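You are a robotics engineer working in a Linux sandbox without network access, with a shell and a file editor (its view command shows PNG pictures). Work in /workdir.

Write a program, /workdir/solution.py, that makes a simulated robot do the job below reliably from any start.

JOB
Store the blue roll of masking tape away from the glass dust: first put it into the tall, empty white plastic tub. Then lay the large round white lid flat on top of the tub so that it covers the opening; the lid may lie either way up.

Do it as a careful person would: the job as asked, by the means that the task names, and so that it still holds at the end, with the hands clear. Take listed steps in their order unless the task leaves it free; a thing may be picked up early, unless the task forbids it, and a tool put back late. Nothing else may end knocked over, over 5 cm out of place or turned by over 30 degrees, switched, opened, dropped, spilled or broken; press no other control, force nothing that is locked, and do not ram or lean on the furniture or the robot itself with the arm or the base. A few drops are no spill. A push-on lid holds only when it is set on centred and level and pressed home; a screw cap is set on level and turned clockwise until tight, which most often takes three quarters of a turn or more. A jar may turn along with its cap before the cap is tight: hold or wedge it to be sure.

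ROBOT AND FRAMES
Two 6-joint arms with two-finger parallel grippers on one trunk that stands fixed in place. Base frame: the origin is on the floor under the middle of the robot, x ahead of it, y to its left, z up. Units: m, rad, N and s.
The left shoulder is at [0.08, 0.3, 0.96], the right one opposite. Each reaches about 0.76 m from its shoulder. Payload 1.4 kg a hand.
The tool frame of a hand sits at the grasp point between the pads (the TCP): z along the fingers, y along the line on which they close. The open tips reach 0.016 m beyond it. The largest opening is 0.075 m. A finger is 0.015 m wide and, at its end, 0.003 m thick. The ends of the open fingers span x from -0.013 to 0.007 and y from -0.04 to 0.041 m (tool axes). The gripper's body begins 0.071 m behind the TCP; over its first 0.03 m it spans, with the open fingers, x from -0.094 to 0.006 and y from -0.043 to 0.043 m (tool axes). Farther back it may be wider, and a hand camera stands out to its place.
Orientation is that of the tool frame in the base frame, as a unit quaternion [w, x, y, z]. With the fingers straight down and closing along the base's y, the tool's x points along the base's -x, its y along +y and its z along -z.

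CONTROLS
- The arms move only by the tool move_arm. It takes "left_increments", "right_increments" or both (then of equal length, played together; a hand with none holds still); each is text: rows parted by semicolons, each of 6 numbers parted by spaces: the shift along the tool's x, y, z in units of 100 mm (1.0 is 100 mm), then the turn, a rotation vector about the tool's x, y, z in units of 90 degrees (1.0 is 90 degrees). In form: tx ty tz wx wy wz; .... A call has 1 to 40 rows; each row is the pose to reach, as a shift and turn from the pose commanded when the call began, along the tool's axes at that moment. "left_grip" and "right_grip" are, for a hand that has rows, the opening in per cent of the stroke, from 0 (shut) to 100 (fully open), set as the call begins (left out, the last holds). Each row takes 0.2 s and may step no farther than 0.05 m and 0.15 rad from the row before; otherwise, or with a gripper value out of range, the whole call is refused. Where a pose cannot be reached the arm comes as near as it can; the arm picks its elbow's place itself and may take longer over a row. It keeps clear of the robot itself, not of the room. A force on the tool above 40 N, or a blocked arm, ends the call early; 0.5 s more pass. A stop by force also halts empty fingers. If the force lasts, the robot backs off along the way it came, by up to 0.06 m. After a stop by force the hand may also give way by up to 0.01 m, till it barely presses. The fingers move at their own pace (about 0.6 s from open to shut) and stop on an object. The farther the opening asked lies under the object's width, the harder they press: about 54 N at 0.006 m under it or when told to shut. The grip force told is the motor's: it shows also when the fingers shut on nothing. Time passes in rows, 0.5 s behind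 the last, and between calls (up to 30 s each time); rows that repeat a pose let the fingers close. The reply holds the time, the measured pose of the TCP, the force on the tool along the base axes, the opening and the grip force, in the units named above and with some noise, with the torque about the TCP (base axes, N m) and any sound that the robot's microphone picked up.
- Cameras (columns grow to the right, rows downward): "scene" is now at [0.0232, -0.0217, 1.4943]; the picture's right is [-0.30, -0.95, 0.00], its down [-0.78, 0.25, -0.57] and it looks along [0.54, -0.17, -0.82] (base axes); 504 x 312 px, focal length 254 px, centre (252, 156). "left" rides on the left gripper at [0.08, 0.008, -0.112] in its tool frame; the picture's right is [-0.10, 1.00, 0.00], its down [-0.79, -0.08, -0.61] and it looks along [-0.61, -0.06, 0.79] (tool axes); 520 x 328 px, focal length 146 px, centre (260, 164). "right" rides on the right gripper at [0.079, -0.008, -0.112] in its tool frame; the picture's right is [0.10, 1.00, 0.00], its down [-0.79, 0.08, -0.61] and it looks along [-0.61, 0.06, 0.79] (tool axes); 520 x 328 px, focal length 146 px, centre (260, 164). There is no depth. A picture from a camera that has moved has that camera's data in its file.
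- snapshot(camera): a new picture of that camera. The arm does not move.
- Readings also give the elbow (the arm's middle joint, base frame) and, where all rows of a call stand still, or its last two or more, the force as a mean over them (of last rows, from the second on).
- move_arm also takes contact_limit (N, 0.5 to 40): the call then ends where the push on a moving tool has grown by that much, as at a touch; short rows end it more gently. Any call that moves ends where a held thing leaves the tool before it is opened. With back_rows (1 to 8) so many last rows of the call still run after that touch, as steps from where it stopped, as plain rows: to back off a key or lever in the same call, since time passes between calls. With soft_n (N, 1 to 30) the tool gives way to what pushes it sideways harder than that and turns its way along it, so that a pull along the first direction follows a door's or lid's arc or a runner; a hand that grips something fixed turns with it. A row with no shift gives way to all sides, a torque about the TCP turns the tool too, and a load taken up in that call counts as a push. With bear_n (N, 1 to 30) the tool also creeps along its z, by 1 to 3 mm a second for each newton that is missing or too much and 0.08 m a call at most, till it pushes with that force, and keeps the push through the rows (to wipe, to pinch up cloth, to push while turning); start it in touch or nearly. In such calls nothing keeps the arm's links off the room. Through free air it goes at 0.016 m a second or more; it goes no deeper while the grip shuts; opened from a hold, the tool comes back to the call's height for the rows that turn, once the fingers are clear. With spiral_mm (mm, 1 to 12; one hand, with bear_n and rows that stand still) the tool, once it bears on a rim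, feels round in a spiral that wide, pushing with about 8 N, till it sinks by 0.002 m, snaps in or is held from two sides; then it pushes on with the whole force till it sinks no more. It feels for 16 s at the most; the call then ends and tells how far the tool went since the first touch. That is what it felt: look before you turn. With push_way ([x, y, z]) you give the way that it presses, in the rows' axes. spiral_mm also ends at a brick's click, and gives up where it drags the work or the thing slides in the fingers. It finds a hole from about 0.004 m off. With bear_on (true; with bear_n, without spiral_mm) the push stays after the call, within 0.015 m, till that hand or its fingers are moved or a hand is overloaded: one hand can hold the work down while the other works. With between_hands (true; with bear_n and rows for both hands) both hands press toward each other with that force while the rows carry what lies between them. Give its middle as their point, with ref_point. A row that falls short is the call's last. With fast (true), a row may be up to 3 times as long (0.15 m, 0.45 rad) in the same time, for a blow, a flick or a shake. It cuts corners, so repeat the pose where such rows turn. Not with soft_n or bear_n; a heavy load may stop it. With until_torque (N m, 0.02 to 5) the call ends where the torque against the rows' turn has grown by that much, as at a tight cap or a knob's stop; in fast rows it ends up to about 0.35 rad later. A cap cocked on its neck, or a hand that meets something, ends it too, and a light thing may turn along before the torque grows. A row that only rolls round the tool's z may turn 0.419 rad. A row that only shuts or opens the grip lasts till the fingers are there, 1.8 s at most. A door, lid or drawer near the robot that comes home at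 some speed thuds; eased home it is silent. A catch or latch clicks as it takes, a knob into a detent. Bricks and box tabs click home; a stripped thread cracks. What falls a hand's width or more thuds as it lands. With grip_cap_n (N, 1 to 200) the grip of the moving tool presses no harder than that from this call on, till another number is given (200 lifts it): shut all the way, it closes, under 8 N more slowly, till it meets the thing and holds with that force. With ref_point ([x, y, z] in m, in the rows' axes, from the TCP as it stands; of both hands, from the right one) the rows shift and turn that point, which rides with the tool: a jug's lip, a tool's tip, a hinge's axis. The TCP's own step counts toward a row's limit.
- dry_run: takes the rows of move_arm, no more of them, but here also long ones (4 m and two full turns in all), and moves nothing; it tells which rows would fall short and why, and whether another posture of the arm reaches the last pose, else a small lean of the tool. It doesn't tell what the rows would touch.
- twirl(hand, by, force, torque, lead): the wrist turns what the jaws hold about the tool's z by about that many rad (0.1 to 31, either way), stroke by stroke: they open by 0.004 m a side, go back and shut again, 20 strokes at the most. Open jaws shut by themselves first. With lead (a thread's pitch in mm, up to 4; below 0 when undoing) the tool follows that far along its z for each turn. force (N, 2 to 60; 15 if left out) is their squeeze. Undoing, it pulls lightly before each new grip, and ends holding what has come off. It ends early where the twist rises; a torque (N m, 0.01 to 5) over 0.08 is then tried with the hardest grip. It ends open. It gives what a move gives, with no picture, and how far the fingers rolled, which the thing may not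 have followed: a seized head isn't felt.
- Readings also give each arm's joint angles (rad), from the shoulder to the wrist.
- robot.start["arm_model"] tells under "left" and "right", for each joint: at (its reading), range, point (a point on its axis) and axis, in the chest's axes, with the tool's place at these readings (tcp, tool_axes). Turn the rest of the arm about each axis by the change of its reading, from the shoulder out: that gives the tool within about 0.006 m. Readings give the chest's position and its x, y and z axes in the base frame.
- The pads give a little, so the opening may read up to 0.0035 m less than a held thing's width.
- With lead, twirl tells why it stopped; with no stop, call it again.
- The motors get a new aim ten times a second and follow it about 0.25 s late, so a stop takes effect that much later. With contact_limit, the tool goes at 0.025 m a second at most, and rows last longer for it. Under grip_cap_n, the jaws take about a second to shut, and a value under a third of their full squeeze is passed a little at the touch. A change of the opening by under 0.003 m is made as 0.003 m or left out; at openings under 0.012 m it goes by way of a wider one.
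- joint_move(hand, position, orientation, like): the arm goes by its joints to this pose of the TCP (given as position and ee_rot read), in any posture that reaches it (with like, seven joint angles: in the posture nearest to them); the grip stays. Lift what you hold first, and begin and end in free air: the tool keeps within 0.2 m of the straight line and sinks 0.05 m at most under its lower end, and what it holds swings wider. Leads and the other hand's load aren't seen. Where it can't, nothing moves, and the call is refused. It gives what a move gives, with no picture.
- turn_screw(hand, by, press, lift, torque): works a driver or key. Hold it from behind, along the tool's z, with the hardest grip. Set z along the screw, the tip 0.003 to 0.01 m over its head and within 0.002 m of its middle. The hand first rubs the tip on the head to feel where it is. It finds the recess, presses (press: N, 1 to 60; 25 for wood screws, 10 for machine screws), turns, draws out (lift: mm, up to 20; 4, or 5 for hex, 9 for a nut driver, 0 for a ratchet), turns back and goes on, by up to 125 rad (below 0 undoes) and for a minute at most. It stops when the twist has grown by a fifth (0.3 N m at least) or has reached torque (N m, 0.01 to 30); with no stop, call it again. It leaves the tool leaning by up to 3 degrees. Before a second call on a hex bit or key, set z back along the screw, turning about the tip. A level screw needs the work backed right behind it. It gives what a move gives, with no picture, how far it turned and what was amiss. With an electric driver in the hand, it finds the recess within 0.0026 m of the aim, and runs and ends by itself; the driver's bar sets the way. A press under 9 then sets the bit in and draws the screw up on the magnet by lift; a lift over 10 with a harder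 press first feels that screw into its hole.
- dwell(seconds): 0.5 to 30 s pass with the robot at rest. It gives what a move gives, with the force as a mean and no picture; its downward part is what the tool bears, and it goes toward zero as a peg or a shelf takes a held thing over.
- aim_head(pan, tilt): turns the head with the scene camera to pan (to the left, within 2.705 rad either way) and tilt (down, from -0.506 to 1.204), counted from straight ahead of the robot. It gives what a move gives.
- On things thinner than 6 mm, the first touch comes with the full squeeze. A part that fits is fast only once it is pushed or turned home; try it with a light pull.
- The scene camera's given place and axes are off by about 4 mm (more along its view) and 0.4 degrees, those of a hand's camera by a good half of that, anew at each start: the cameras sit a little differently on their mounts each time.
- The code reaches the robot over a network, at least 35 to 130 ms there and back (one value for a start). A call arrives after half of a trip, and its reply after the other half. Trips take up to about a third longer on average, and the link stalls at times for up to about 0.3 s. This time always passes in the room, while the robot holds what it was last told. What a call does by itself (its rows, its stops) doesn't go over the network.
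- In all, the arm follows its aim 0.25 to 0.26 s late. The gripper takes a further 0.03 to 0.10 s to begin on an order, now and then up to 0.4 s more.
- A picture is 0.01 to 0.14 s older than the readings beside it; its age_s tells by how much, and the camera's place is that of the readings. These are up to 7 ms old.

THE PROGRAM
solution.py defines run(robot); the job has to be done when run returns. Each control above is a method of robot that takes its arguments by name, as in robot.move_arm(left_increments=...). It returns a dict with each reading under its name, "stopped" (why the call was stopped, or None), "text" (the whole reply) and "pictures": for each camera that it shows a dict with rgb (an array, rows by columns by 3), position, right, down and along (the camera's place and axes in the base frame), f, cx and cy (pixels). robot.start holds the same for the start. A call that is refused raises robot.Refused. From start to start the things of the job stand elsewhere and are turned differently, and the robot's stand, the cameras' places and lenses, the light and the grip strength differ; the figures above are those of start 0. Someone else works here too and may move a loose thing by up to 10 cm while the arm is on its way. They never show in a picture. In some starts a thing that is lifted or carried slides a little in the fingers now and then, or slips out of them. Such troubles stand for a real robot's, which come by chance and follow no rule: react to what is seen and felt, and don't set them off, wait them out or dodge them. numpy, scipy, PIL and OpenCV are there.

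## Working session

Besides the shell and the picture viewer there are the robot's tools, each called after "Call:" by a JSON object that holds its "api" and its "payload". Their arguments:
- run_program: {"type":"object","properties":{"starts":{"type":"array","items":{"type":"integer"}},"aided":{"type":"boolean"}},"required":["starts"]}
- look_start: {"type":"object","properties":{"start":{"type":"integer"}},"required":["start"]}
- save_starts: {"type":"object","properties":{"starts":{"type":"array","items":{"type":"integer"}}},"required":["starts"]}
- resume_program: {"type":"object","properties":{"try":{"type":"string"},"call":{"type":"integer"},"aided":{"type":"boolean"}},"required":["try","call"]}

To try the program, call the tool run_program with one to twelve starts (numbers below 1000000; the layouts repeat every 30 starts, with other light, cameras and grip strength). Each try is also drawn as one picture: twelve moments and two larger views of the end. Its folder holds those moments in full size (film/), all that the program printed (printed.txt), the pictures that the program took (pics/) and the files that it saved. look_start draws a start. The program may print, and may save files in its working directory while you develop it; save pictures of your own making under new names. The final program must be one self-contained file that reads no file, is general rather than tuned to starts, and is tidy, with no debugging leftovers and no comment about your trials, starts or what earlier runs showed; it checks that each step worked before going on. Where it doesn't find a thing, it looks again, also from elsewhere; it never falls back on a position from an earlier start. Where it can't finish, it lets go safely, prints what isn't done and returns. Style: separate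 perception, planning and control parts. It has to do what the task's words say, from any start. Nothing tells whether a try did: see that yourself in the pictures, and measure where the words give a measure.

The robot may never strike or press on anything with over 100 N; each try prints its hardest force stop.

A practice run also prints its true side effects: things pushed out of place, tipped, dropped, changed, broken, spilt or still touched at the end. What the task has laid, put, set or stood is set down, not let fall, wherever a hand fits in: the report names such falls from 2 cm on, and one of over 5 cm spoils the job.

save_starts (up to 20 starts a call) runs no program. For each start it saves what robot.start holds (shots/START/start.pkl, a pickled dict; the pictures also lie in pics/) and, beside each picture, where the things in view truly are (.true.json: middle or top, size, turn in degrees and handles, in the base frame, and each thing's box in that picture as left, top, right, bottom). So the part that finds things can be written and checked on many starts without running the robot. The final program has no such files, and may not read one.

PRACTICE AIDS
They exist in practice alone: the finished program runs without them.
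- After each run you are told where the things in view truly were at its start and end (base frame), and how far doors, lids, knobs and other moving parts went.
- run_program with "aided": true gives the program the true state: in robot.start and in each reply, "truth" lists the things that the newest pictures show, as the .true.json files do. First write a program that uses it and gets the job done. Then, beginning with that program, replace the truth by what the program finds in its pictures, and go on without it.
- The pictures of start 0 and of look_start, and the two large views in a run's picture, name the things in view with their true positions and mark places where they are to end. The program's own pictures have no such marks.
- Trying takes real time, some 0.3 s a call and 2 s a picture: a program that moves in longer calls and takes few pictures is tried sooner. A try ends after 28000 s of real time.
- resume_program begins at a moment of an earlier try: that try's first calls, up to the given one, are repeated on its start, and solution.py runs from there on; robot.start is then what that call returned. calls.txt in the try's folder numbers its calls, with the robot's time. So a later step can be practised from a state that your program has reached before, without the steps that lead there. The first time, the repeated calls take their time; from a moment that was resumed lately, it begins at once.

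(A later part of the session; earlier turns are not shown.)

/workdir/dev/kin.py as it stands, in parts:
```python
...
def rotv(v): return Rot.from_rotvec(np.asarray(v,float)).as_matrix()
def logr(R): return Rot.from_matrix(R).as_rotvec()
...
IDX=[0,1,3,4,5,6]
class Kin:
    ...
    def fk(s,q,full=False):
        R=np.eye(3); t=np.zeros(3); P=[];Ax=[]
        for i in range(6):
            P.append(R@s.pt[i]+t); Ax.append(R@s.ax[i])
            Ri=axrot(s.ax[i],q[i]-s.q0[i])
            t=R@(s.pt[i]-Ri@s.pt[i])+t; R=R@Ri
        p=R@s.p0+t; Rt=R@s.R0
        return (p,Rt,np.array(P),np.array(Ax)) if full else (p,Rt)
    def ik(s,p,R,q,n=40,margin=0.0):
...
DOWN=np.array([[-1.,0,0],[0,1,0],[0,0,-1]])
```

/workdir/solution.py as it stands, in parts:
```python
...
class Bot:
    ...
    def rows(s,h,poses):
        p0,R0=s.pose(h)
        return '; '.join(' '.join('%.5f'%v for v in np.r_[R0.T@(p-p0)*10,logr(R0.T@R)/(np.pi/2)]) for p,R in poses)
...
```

Call:
{"api": "run_program", "payload": {"starts": [4], "aided": true}}

```text
start 4: the program ran to its end; ended at 68 s after 72 calls; force stops 0; side effects: none; picture: runs/006_start4/film.png
truly, at the start (base frame, m): masking tape middle [0.421, 0.235, 0.752], turned -101.0 degrees; kiln wash tub middle [0.473, -0.338, 0.865], turned -113.0 degrees; kiln wash tub lid middle [0.497, -0.003, 0.749], turned -169.0 degrees; marker pen middle [0.5, 0.42, 0.749], turned -90.0 degrees
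truly, at the end (base frame, m): masking tape middle [0.421, 0.235, 0.752], turned -101.0 degrees; kiln wash tub middle [0.473, -0.338, 0.865], turned -113.0 degrees; kiln wash tub lid middle [0.497, -0.003, 0.749], turned -169.0 degrees; ultraviolet lamp slider middle [0.655, -0.079, 0.769], slid to -0.0 (shut 0.0, open 0.008); ultraviolet hand lamp middle [0.655, -0.077, 0.754], turned -90.0 degrees; lighter button middle [0.655, 0.187, 0.761], slid to -0.0 (shut 0.0, open 0.006); spark lighter middle [0.655, 0.158, 0.75], turned -90.0 degrees; tweezer arm middle [0.712, 0.153, 0.748], turned to -0.0 degrees (shut 0.0, open 5.0); glass mashing tweezers middle [0.7, 0.175, 0.748], turned -90.0 degrees; lid middle [0.75, -0.13, 0.81], turned -90.0 degrees; cobalt frit jar middle [0.75, -0.13, 0.776], turned -90.0 degrees; lid middle [0.735, -0.195, 0.81], turned -90.0 degrees; frit dish middle [0.785, -0.045, 0.753], turned -90.0 degrees; coral frit jar middle [0.735, -0.195, 0.776], turned -90.0 degrees; marker pen middle [0.5, 0.42, 0.749], turned -90.0 degrees; tungsten pick middle [0.745, 0.19, 0.747], turned -90.0 degrees
truly, parts that move: lighter button slides from 0 (shut) to 6 (open) mm: -0 at the start, -0 to -0 on the way, -0 at the end; tweezer arm turns from 0 (shut) to 5 (open) degrees: -0 at the start, -0 to -0 on the way, -0 at the end; ultraviolet lamp slider slides from 0 (shut) to 8 (open) mm: -0 at the start, -0 to -0 on the way, -0 at the end
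.02, -0.05, 0.05] q [0.62 0.8  1.25 0.66 1.58 0.01] None 0.0001
r20    dq [-0.02 -1.29  1.27 -0.46  0.18 -0.1 ] dp [-0.9 -1.7  4.7] F [-7.2, -5.8, 0.3] [0.02, -0.07, -0.01] q [0.62 0.89 1.08 0.74 1.57 0.01] None 0.0
r20    dq [-0.02 -1.03  1.09 -0.42  0.18 -0.1 ] dp [-0.4 -1.6  4. ] F [-5.4, -4.2, 0.1] [0.03, -0.06, 0.03] q [0.62 0.89 1.08 0.74 1.57 0.01] None 0.0001
r15    dq [ 0.03  0.23 -0.3   0.17  0.18 -0.11] dp [ 0.4 -0.3 -0.9] F [2.8, 1.8, 0.7] [-0.03, -0.03, -0.01] q [0.62 0.87 1.12 0.72 1.57 0.01] None 0.0
r10    dq [-0.04  0.97 -0.19  0.45  0.17 -0.11] dp [-1.8 -2.5 -8.4] F [6.5, 4.8, 0.2] [-0.07, 0.03, -0.02] q [0.62 0.84 1.17 0.7  1.57 0.01] None 0.0001
r0     dq [-0.05  0.84 -0.47  0.35  0.17 -0.13] dp [ 0.2 -1.6 -5.7] F [9.0, 7.6, -0.5] [-0.07, 0.07, 0.03] q [0.62 0.8  1.25 0.66 1.58 0.01] None 0.0
t-40   dq [ 0.24  0.67 -0.02  0.07  0.43  0.24] dp [-1.9 -0.7 -6.1] F [-1.6, 0.3, -1.2] [0.0, -0.02, -0.06] q [ 0.54  0.8   1.24  0.67  1.54 -0.07] None 0.0
t-35   dq [-0.17  0.75 -0.16  0.15  0.3  -0.18] dp [-0.  -2.9 -6.4] F [-1.5, -1.6, -1.9] [-0.03, 0.01, 0.02] q [ 0.55  0.8   1.24  0.67  1.54 -0.06] None 0.0
t-30   dq [-0.01  0.71 -0.23  0.21  0.06 -0.31] dp [-0.6 -1.6 -6.1] F [3.6, 1.6, -0.8] [-0.04, -0.02, 0.02] q [ 0.56  0.8   1.24  0.66  1.55 -0.05] None 0.0
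t-20   dq [-0.1   0.76 -0.01  0.26 -0.04 -0.4 ] dp [-1.  -2.2 -6.4] F [5.1, 2.6, 0.0] [0.0, 0.1, 0.05] q [ 0.58  0.8   1.24  0.66  1.56 -0.03] None 0.0
t-10   dq [-0.19  0.8  -0.1   0.3  -0.02 -0.44] dp [-0.8 -2.6 -6.2] F [5.0, 1.3, -1.2] [0.0, -0.01, 0.07] q [ 0.6   0.8   1.25  0.66  1.57 -0.01] None 0.0
t0     dq [-0.05  0.68 -0.08  0.29 -0.06 -0.36] dp [-1.3 -1.7 -6.1] F [6.7, 4.0, -1.6] [0.01, 0.03, 0.11] q [0.62 0.8  1.25 0.66 1.58 0.01] None 0.0
t20    dq [-0.11  0.5   0.23  0.13 -0.13 -0.49] dp [-1.4 -2.7 -6.2] F [-0.4, -0.1, -1.9] [0.03, 0.0, 0.04] q [0.66 0.8  1.24 0.66 1.59 0.05] None 0.0
t20    dq [-0.11  0.5   0.23  0.13 -0.13 -0.49] dp [-1.6 -2.2 -6.1] F [-0.7, -0.6, -1.6] [0.04, 0.04, 0.05] q [0.66 0.8  1.24 0.66 1.59 0.05] None 0.0
t15    dq [ 0.13  0.57  0.12  0.19 -0.01  0.05] dp [-2.9 -0.1 -6. ] F [-0.8, -1.2, -1.0] [-0.01, -0.03, -0.03] q [0.65 0.8  1.24 0.66 1.59 0.04] None 0.0
t10    dq [0.37 0.62 0.03 0.24 0.24 0.29] dp [-3.   0.7 -5.7] F [0.3, 1.1, -1.6] [0.04, 0.0, -0.01] q [0.64 0.8  1.24 0.66 1.58 0.03] None 0.0
t0     dq [ 0.35  0.68 -0.08  0.3   0.44  0.39] dp [-2.4  0.1 -5.7] F [4.6, 5.2, -1.3] [-0.03, 0.0, -0.06] q [0.62 0.8  1.25 0.66 1.58 0.01] None 0.0
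```

```bash
cd /workdir; cat runs/006_start4/printed.txt
```

```text
 left t 2.0 err [0.3 0.5 1.6] [ 0.2082  0.3266 -0.6601] F [4.7, 1.9, 2.8] w 0.075 stop None []
       dq [-0.47  0.31 -0.09  0.28  0.19 -0.36] dp [-1.4 -2.7 -1.6] F [-0.4, -0.5, -1.0] [-0.02, 0.0, 0.01] q [-0.47 -0.23  1.57  1.33  1.34 -0.42] None 0.0
go     dq [-0.38  0.1  -0.33 -0.17  0.01  0.03] dp [ 3.1 -0.9  0.7] F [4.6, 1.9, 2.9] [-0.07, 0.09, -0.04] q [ 0.61  0.37  1.15  1.1   1.57 -0.  ] None 0.0
hold   dq [-0.38  0.21 -0.33 -0.17  0.02  0.03] dp [ 3.2 -0.8  0.6] F [-0.8, -0.3, -1.1] [0.01, 0.01, -0.04] q [ 0.61  0.37  1.15  1.1   1.57 -0.  ] None 0.0
z-40   dq [-0.15  0.49 -0.2   0.27  0.02  0.03] dp [ 1.  -1.2 -3.7] F [4.6, 3.3, 2.2] [-0.07, 0.07, -0.02] q [ 0.61  0.33  1.36  0.93  1.57 -0.  ] None 0.0
z-35   dq [-0.15  0.45  0.98 -0.52  0.01  0.03] dp [ 0.1 -1.9 -8.4] F [-1.7, -1.3, -3.7] [0.05, -0.04, -0.01] q [ 0.61  0.33  1.34  0.95  1.57 -0.  ] None 0.0
z-30   dq [-0.15  0.28  0.64 -0.41  0.02  0.03] dp [ 0.8 -1.5 -5.5] F [-0.7, -1.0, -2.9] [0.06, -0.06, -0.01] q [ 0.61  0.34  1.31  0.97  1.57 -0.  ] None 0.0
z-20   dq [-0.15 -0.18  0.49 -0.59  0.01  0.03] dp [ 1.  -0.7 -1.1] F [0.0, 0.3, 0.1] [0.04, -0.07, -0.07] q [ 0.61  0.35  1.26  1.01  1.57 -0.  ] None 0.0
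z-10   dq [-0.27 -0.65  0.51 -0.44  0.01  0.03] dp [ 0.7 -1.8  2.5] F [-6.8, -4.3, -5.1] [0.06, -0.08, -0.05] q [ 0.61  0.36  1.21  1.06  1.57 -0.  ] None 0.0
z0     dq [-0.15 -0.46  0.56 -0.5   0.01  0.03] dp [ 0.4 -1.5  0.5] F [-7.3, -5.7, -5.6] [0.05, -0.09, -0.04] q [ 0.61  0.37  1.15  1.1   1.57 -0.  ] None 0.0
z20    dq [-0.15 -0.65  0.66 -0.53  0.01  0.03] dp [-0.1 -1.6  1.9] F [-5.8, -3.8, -4.8] [0.07, -0.05, 0.0] q [ 0.61  0.4   1.01  1.2   1.57 -0.  ] None 0.0
z20    dq [-0.15 -0.65  0.66 -0.53  0.01 -0.09] dp [ 0.  -1.7  1.9] F [-4.4, -3.3, -4.5] [0.03, -0.04, 0.0] q [ 0.61  0.4   1.01  1.2   1.57 -0.  ] None 0.0
z15    dq [-0.15 -0.21  0.09  0.12  0.01  0.03] dp [-0.2 -1.6  0.8] F [2.0, 0.8, 2.9] [0.02, 0.03, -0.02] q [ 0.61  0.39  1.05  1.18  1.57 -0.  ] None 0.0
z10    dq [-0.15  0.3   0.04  0.22  0.02  0.03] dp [ 0.2 -1.  -2.5] F [4.0, 1.9, 3.2] [-0.05, 0.08, -0.02] q [ 0.61  0.38  1.08  1.15  1.57 -0.  ] None 0.0
z0     dq [-0.15  0.62 -0.1   0.28  0.02 -0.09] dp [ 0.8 -1.1 -4. ] F [5.8, 4.2, 4.8] [-0.06, 0.08, -0.06] q [ 0.61  0.37  1.15  1.1   1.57 -0.  ] None 0.0
r-40   dq [-0.15  0.53 -0.4   0.27  0.02 -0.08] dp [ 1.2 -0.3 -1.8] F [5.3, 3.0, 3.9] [-0.03, 0.07, 0.0] q [ 0.61  0.2   1.37  1.05  1.57 -0.  ] None 0.0
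r-35   dq [-0.15 -0.52  0.6   0.14  0.02 -0.08] dp [-1.8 -2.8 -0.6] F [-3.3, -2.9, -2.8] [0.0, 0.03, 0.01] q [ 0.61  0.22  1.35  1.06  1.57 -0.  ] None 0.0
r-30   dq [-0.15 -0.72  0.86 -0.14  0.02 -0.08] dp [-1.7 -2.5  0.2] F [-6.0, -5.0, -5.7] [0.02, -0.03, 0.0] q [ 0.61  0.24  1.32  1.06  1.57 -0.  ] None 0.0
r-20   dq [-0.15 -0.83  1.06 -0.62  0.01 -0.08] dp [-1.  -1.8  0.1] F [-4.2, -4.0, -4.2] [0.06, -0.09, 0.0] q [ 0.61  0.28  1.27  1.07  1.57 -0.  ] None 0.0
r-10   dq [-0.04 -0.8   1.02 -0.62  0.02  0.03] dp [-0.7 -1.5  0.5] F [-6.9, -5.1, -5.9] [0.01, -0.11, -0.02] q [ 0.61  0.32  1.21  1.09  1.57 -0.  ] None 0.0
r0     dq [-0.27 -0.79  0.94 -0.66 -0.1  -0.09] dp [-0.3 -2.1  0.8] F [-8.0, -4.7, -5.8] [0.04, -0.03, -0.06] q [ 0.61  0.37  1.15  1.1   1.57 -0.  ] None 0.0
r20    dq [-0.04 -0.83  1.14 -0.7   0.01  0.03] dp [-0.4 -1.   0.3] F [-6.3, -4.6, -4.6] [0.04, -0.05, 0.01] q [ 0.61  0.46  1.01  1.15  1.57 -0.  ] None 0.0001
r20    dq [-0.04 -0.83  1.14 -0.7   0.01  0.03] dp [-0.4 -1.   0.4] F [-4.8, -2.8, -3.8] [0.03, -0.01, -0.01] q [ 0.61  0.46  1.01  1.15  1.57 -0.  ] None 0.0001
r15    dq [-0.04  0.52 -0.36 -0.17  0.01  0.03] dp [ 2.2  1.1 -2.3] F [3.3, 2.6, 2.9] [-0.01, 0.02, 0.01] q [ 0.61  0.44  1.04  1.13  1.57 -0.  ] None 0.0
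r10    dq [-0.04  0.78 -0.39  0.35  0.01  0.03] dp [ 1.4  0.1 -4.6] F [4.7, 4.0, 3.5] [-0.01, 0.02, -0.01] q [ 0.61  0.42  1.08  1.12  1.57 -0.  ] None 0.0
r0     dq [-0.04  0.67 -0.49  0.39  0.01  0.03] dp [ 1.1  0.1 -3.5] F [5.1, 3.0, 4.3] [-0.05, 0.06, -0.01] q [ 0.61  0.37  1.15  1.1   1.57 -0.  ] None 0.0
t-40   dq [0.14 0.32 0.33 0.01 0.33 0.24] dp [-0.4  0.1 -4. ] F [-1.1, -1.1, -2.0] [0.03, 0.01, -0.09] q [ 0.51  0.38  1.13  1.11  1.52 -0.09] None 0.0
t-35   dq [-0.4   0.34  0.14 -0.01  0.03 -0.32] dp [ 1.5 -2.4 -4.1] F [2.7, 1.3, 1.3] [-0.04, 0.0, 0.03] q [ 0.52  0.38  1.14  1.11  1.52 -0.08] None 0.0
t-30   dq [-0.32  0.46 -0.03  0.06 -0.32 -0.44] dp [ 1.3 -1.4 -4.1] F [0.9, 0.1, 0.1] [-0.03, -0.01, 0.07] q [ 0.53  0.37  1.14  1.11  1.53 -0.07] None 0.0
t-20   dq [-0.22  0.64 -0.29  0.18 -0.3  -0.49] dp [ 1.5 -0.8 -3.8] F [3.7, 2.1, 2.2] [-0.07, 0.06, 0.05] q [ 0.56  0.37  1.14  1.1   1.54 -0.05] None 0.0
t-10   dq [-0.3   0.58 -0.05  0.2  -0.34 -0.54] dp [ 1.4 -0.9 -4.3] F [1.4, 0.1, 0.0] [0.02, 0.04, 0.08] q [ 0.58  0.37  1.15  1.1   1.56 -0.03] None 0.0
t0     dq [-0.15  0.5   0.01  0.12 -0.27 -0.37] dp [ 0.5 -0.4 -4.1] F [4.0, 3.0, 2.7] [0.0, 0.05, 0.02] q [ 0.61  0.37  1.15  1.1   1.57 -0.  ] None 0.0
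t20    dq [-0.19  0.37  0.2   0.03 -0.23 -0.43] dp [ 0.5 -0.9 -4.3] F [-0.1, -0.6, -1.5] [0.01, 0.02, 0.1] q [0.66 0.37 1.14 1.1  1.59 0.04] None 0.0
t20    dq [-0.19  0.37  0.2   0.03 -0.34 -0.43] dp [ 0.4 -0.8 -4.1] F [2.1, 0.0, -0.3] [-0.04, 0.02, 0.04] q [0.66 0.37 1.14 1.1  1.59 0.04] None 0.0
t15    dq [ 0.24  0.43  0.11  0.07 -0.05  0.09] dp [-1.2  1.5 -3.8] F [1.7, 1.3, 0.8] [0.01, 0.01, -0.06] q [0.64 0.37 1.15 1.1  1.59 0.03] None 0.0
t10    dq [ 0.28  0.36  0.33 -0.01  0.31  0.32] dp [-0.9  1.1 -4.3] F [2.9, 2.3, 2.0] [-0.01, 0.05, -0.03] q [0.63 0.37 1.15 1.1  1.58 0.02] None 0.0
t0     dq [0.25 0.33 0.17 0.   0.3  0.31] dp [-0.8  1.1 -4.2] F [4.5, 4.1, 3.4] [-0.07, 0.0, -0.12] q [ 0.61  0.37  1.15  1.1   1.57 -0.  ] None 0.0
go     dq [-0.05 -0.24 -0.25  0.3   0.17 -0.13] dp [ 1.1 -0.8  3. ] F [-8.8, -6.3, 0.4] [0.02, -0.01, -0.01] q [0.62 0.8  1.25 0.66 1.58 0.01] None 0.0
hold   dq [-0.05 -0.24 -0.36  0.3   0.17 -0.13] dp [ 1.5 -0.5  3.4] F [-4.6, -4.1, 0.3] [-0.01, 0.02, 0.01] q [0.62 0.8  1.25 0.66 1.58 0.01] None 0.0
z-40   dq [-0.05 -0.35 -0.99  0.74  0.17 -0.13] dp [3.6 0.7 7.1] F [-0.2, 0.2, 1.2] [-0.05, 0.05, -0.01] q [0.62 0.85 1.32 0.54 1.58 0.01] None 0.0001
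z-35   dq [-0.05  0.06 -0.43  0.    0.17 -0.13] dp [3.2 0.6 2.1] F [-0.6, 0.0, 0.0] [0.0, -0.06, -0.03] q [0.62 0.84 1.31 0.55 1.58 0.01] None 0.0
z-30   dq [-0.05  0.47  0.02 -0.17  0.17 -0.13] dp [ 0.7 -0.8 -3.6] F [-2.5, -1.6, -1.1] [0.03, -0.08, -0.05] q [0.62 0.83 1.3  0.57 1.58 0.01] None 0.0
z-20   dq [-0.05  1.06  0.74 -0.27  0.17 -0.13] dp [ -3.5  -3.8 -12.1] F [0.2, 0.3, -2.2] [-0.01, -0.01, -0.01] q [0.62 0.82 1.29 0.6  1.58 0.01] None 0.0
z-10   dq [-0.05  0.76  0.49 -0.35  0.17 -0.13] dp [-1.7 -2.6 -9.3] F [0.0, 0.1, -3.0] [0.07, -0.09, -0.02] q [0.62 0.81 1.27 0.63 1.58 0.01] None 0.0001
z0     dq [-0.05  1.07  0.33 -0.21  0.17 -0.13] dp [ -1.8  -2.5 -11. ] F [-0.8, 0.2, -2.2] [0.06, -0.09, 0.02] q [0.62 0.8  1.25 0.66 1.58 0.01] None 0.0
z20    dq [-0.05  0.9   0.39 -0.17  0.17 -0.13] dp [-1.6 -1.9 -9.6] F [-1.8, -1.4, -2.0] [0.06, -0.08, 0.01] q [0.62 0.78 1.2  0.73 1.58 0.01] None 0.0
z20    dq [-0.05  0.9   0.39 -0.17  0.17 -0.13] dp [-1.4 -2.  -9.3] F [1.1, 0.5, -1.4] [0.03, -0.03, -0.01] q [0.62 0.78 1.2  0.73 1.58 0.01] None 0.0
z15    dq [-0.05  0.67 -0.35  0.51  0.17 -0.13] dp [-0.4 -1.3 -4.3] F [0.9, 0.7, 0.1] [-0.06, 0.03, -0.02] q [0.62 0.78 1.21 0.71 1.58 0.01] None 0.0
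z10    dq [-0.05  0.41 -0.77  0.67  0.17 -0.13] dp [ 0.8 -0.5 -0.7] F [-0.4, -0.3, 0.9] [-0.06, 0.04, -0.01] q [0.62 0.79 1.22 0.7  1.58 0.01] None 0.0
z0     dq [-0.05 -0.13 -0.87  0.69  0.17 -0.13] dp [1.9 0.3 4.8] F [4.9, 3.6, 1.0] [-0.07, 0.03, 0.01] q [0.62 0.8  1.25 0.66 1.58 0.01] None 0.0
r-40   dq [-0.12  0.58 -0.64  0.66  0.14 -0.19] dp [ 0.8 -1.3 -2.3] F [6.5, 4.3, -1.1] [-0.04, 0.08, 0.01] q [0.62 0.64 1.52 0.55 1.58 0.01] None 0.0
r-35   dq [-0.11 -0.36  0.44  0.14  0.14 -0.18] dp [-1.1 -2.4  0.1] F [-2.9, -2.4, -1.1] [0.04, -0.03, 0.0] q [0.62 0.66 1.49 0.56 1.58 0.01] None 0.0
r-30   dq [-0.05 -0.93  0.65 -0.19  0.14 -0.18] dp [ 0.1 -1.2  4.2] F [-6.8, -5.0, -1.0] [0.05, -0.05, 0.03] q [0.62 0.68 1.46 0.57 1.58 0.01] None 0.0
r-20   dq [-0.09 -0.87  0.61 -0.16  0.15 -0.16] dp [ 0.4 -1.7  3.9] F [-6.0, -3.4, -0.7] [0.05, -0.04, -0.01] q [0.62 0.72 1.39 0.6  1.58 0.01] None 0.0
r-10   dq [-0.07 -1.    0.72 -0.24  0.16 -0.15] dp [-0.1 -1.3  4.4] F [-5.5, -4.0, -1.4] [0.01, -0.03, 0.02] q [0.62 0.76 1.32 0.63 1.58 0.01] None 0.0001
r0     dq [-0.05 -1.03  1.08 -0.47  0.17 -0.13] dp [-0.3 -1.6  3.8] F [-8.2, -4.9, -1.0] [0.02, -0.05, 0.05] q [0.62 0.8  1.25 0.66 1.58 0.01] None 0.0001
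r20    dq [-0.02 -1.29  1.27 -0.46  0.18 -0.1 ] dp [-0.9 -1.7  4.7] F [-7.2, -5.8, 0.3] [0.02, -0.07, -0.01] q [0.62 0.89 1.08 0.74 1.57 0.01] None 0.0
r20    dq [-0.02 -1.03  1.09 -0.42  0.18 -0.1 ] dp [-0.4 -1.6  4. ] F [-5.4, -4.2, 0.1] [0.03, -0.06, 0.03] q [0.62 0.89 1.08 0.74 1.57 0.01] None 0.0001
r15    dq [ 0.03  0.23 -0.3   0.17  0.18 -0.11] dp [ 0.4 -0.3 -0.9] F [2.8, 1.8, 0.7] [-0.03, -0.03, -0.01] q [0.62 0.87 1.12 0.72 1.57 0.01] None 0.0
r10    dq [-0.04  0.97 -0.19  0.45  0.17 -0.11] dp [-1.8 -2.5 -8.4] F [6.5, 4.8, 0.2] [-0.07, 0.03, -0.02] q [0.62 0.84 1.17 0.7  1.57 0.01] None 0.0001
r0     dq [-0.05  0.84 -0.47  0.35  0.17 -0.13] dp [ 0.2 -1.6 -5.7] F [9.0, 7.6, -0.5] [-0.07, 0.07, 0.03] q [0.62 0.8  1.25 0.66 1.58 0.01] None 0.0
t-40   dq [ 0.24  0.67 -0.02  0.07  0.43  0.24] dp [-1.9 -0.7 -6.1] F [-1.6, 0.3, -1.2] [0.0, -0.02, -0.06] q [ 0.54  0.8   1.24  0.67  1.54 -0.07] None 0.0
t-35   dq [-0.17  0.75 -0.16  0.15  0.3  -0.18] dp [-0.  -2.9 -6.4] F [-1.5, -1.6, -1.9] [-0.03, 0.01, 0.02] q [ 0.55  0.8   1.24  0.67  1.54 -0.06] None 0.0
t-30   dq [-0.01  0.71 -0.23  0.21  0.06 -0.31] dp [-0.6 -1.6 -6.1] F [3.6, 1.6, -0.8] [-0.04, -0.02, 0.02] q [ 0.56  0.8   1.24  0.66  1.55 -0.05] None 0.0
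t-20   dq [-0.1   0.76 -0.01  0.26 -0.04 -0.4 ] dp [-1.  -2.2 -6.4] F [5.1, 2.6, 0.0] [0.0, 0.1, 0.05] q [ 0.58  0.8   1.24  0.66  1.56 -0.03] None 0.0
t-10   dq [-0.19  0.8  -0.1   0.3  -0.02 -0.44] dp [-0.8 -2.6 -6.2] F [5.0, 1.3, -1.2] [0.0, -0.01, 0.07] q [ 0.6   0.8   1.25  0.66  1.57 -0.01] None 0.0
t0     dq [-0.05  0.68 -0.08  0.29 -0.06 -0.36] dp [-1.3 -1.7 -6.1] F [6.7, 4.0, -1.6] [0.01, 0.03, 0.11] q [0.62 0.8  1.25 0.66 1.58 0.01] None 0.0
t20    dq [-0.11  0.5   0.23  0.13 -0.13 -0.49] dp [-1.4 -2.7 -6.2] F [-0.4, -0.1, -1.9] [0.03, 0.0, 0.04] q [0.66 0.8  1.24 0.66 1.59 0.05] None 0.0
t20    dq [-0.11  0.5   0.23  0.13 -0.13 -0.49] dp [-1.6 -2.2 -6.1] F [-0.7, -0.6, -1.6] [0.04, 0.04, 0.05] q [0.66 0.8  1.24 0.66 1.59 0.05] None 0.0
t15    dq [ 0.13  0.57  0.12  0.19 -0.01  0.05] dp [-2.9 -0.1 -6. ] F [-0.8, -1.2, -1.0] [-0.01, -0.03, -0.03] q [0.65 0.8  1.24 0.66 1.59 0.04] None 0.0
t10    dq [0.37 0.62 0.03 0.24 0.24 0.29] dp [-3.   0.7 -5.7] F [0.3, 1.1, -1.6] [0.04, 0.0, -0.01] q [0.64 0.8  1.24 0.66 1.58 0.03] None 0.0
t0     dq [ 0.35  0.68 -0.08  0.3   0.44  0.39] dp [-2.4  0.1 -5.7] F [4.6, 5.2, -1.3] [-0.03, 0.0, -0.06] q [0.62 0.8  1.25 0.66 1.58 0.01] None 0.0
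```

```bash
cd /workdir/dev; cat > ctl1.py <<'E'
import pickle
np.set_printoptions(precision=4,suppress=True,linewidth=200)
PLAY=np.radians([0.25,0.8,0.7,0.45,0.3,0.4])
def ori(az,tilt,roll):
    return rotv([0,0,np.radians(az)])@rotv([0,-np.radians(tilt),0])@rotv([0,0,np.radians(roll)])@DOWN
class Bot:
    def __init__(s,robot):
        s.r=robot; s.last=robot.start; s.K={h:Kin(robot.start,h) for h in ('left','right')}; s.log=[('start',robot.start)]
        s.slack={h:np.zeros(6) for h in s.K}
    def pose(s,h): return s.K[h].fk(s.q(h))
    def q(s,h): return np.array(s.last[h+'_joint angles'])[IDX]
    def take(s,r,tag=''):
        if 'left_position' in r: s.last=r
        s.log.append((tag,r)); return r
    def follow(s,h,path,grip=None,tag='',**kw):
        K=s.K[h]; tgt=path[-1]
        while len(path):
            q0=s.q(h); sl=s.slack[h].copy(); p0,R0=K.fk(q0+sl); rows=[]; prev=q0
            for q in path[:40]:
                sl=np.clip(sl+5*(q-prev),-PLAY,PLAY); prev=q
                p,R=K.fk(q+sl)
                rows.append(' '.join('%.5f'%v for v in np.r_[R0.T@(p-p0)*10,logr(R0.T@R)/(np.pi/2)]))
            path=path[40:]
            a={h+'_increments':'; '.join(rows)}
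            if grip is not None: a[h+'_grip']=grip
            r=s.take(s.r.move_arm(**a,**kw),tag)
            q1=s.q(h); e=prev+sl-q1
            s.slack[h]=np.clip(e,-PLAY,PLAY)
            if r['stopped']: s.slack[h]*=0; break
        pm,Rm=s.pose(h); p,R=K.fk(tgt)
        print(tag,h,'t',r['t'],'err',np.round((pm-p)*1000,1),np.round(np.degrees(s.q(h)-tgt),1),'F',r[h+'_ft_force'],'w',r[h+'_width'],'stop',r['stopped'])
        return r
    def go(s,h,p,R,step=0.03,**kw):
        K=s.K[h]; q=s.q(h); p0,R0=K.fk(q); w=logr(R0.T@R); p=np.asarray(p,float)
        n=int(max(1,np.ceil(np.linalg.norm(p-p0)/step),np.ceil(np.linalg.norm(w)/0.1)))
        path=[]
        for t in np.arange(1,n+1)/n:
            q,ep,er=K.ik(p0+(p-p0)*t,R0@rotv(w*t),q,margin=0.02); path.append(q)
            if ep>0.002: print('unreach',ep,er)
        return s.follow(h,path,**kw)
    def goq(s,h,q1,**kw):
        K=s.K[h]; q0=s.q(h); n=1
        while True:
            path=[q0+(q1-q0)*t for t in np.arange(0,n+1)/n]; F=[K.fk(q) for q in path]
            if all(np.linalg.norm(a[0]-b[0])<0.03 and np.linalg.norm(logr(a[1].T@b[1]))<0.1 for a,b in zip(F,F[1:])): break
            n+=max(1,n//5)
        return s.follow(h,path[1:],**kw)
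    def goj(s,h,p,R,**kw):
        q,ep,er=s.K[h].ik(np.array(p,float),R,s.q(h),n=100,margin=0.02)
        if ep>0.002: print('unreach',ep,er)
        return s.goq(h,q,**kw)
    def snap(s,c,tag=''): return s.take(s.r.snapshot(camera=c),tag)['pictures'][c]
    def save(s): pickle.dump(s.log,open('log.pkl','wb'))
    def truth(s,name):
        for _,r in s.log[::-1]:
            for t in r['truth']:
                if t['name']==name: return t
    def park(s):
        for h,sg in (('right',-1),('left',1)):
            p,R=s.pose(h)
            if p[2]<1.0:
                s.go(h,p+[-0.012,0,0.04],R,grip=40,tag='up'); s.go(h,p+[-0.02,0,0.08],R,tag='up'); s.go(h,p+[-0.03,0,0.17],rotv([0,-0.3,0])@R,tag='up')
            s.goj(h,[0.06+0.25*np.cos(1.2),sg*(0.3+0.25*np.sin(1.2)),1.07],ori(sg*69,25,0),tag='park')
E
cat > e5.py <<'E'
def run(robot):
    b=Bot(robot); b.park()
    b.take(robot.aim_head(pan=0,tilt=0.95)); b.snap('scene','parked')
    tape,lid,tub=[np.array(b.truth(n)['centre']) for n in ('masking tape','kiln wash tub lid','kiln wash tub')]
    azf=lambda c,y:np.degrees(np.arctan2(c[1]-y,c[0]-0.06))
    R=ori(azf(tape,.3),20,0); g=tape+0.047*R[:,1]; g[2]=0.762
    for dz in (0.2,0.1,0.05):
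        b.goj('left',g+[0,0,dz],R,grip=60,tag='tape'); b.snap('left','tape')
    b.go('left',g+[0,0,.2],R)
    b.goj('left',[0.15,0.53,1.07],ori(69,25,0))
    az=azf(tub,-.3); e=np.array([np.cos(np.radians(az)),np.sin(np.radians(az)),0])
    for roll,tilt,z,d in ((0,45,1.12,0),(90,45,1.12,0),(90,30,1.05,-.03),(-90,45,1.12,0)):
        b.goj('right',np.r_[tub[:2],z]+d*e,ori(az,tilt,roll),tag='tub',grip=35); b.snap('right','tub')
    b.goj('right',[0.4,-0.05,1.1],ori(35,40,0))
    R=ori(azf(lid,-.3)+14,35,0); g=lid+0.105*R[:,1]; g[2]=0.759
    for dz in (0.2,0.1,0.05):
        b.goj('right',g+[0,0,dz],R,tag='lid'); b.snap('right','lid')
    b.go('right',g+[0,0,.25],R)
    if robot.start['pictures']['scene']['f']>250:
        b.take(robot.aim_head(pan=0,tilt=1.0))
        for roll,grip in ((-45,33),(-135+20,33),(45,33),(45,70)):
            R=ori(92,88,roll); c=np.array([0.27,0.10,1.25])
            b.goj('right',c+0.044*R[:,0],R,grip=grip,tag='side'); b.snap('scene','side')
    b.save()
E
cat kin.py ctl1.py e5.py > ../solution.py
```

```text
(no output)
```

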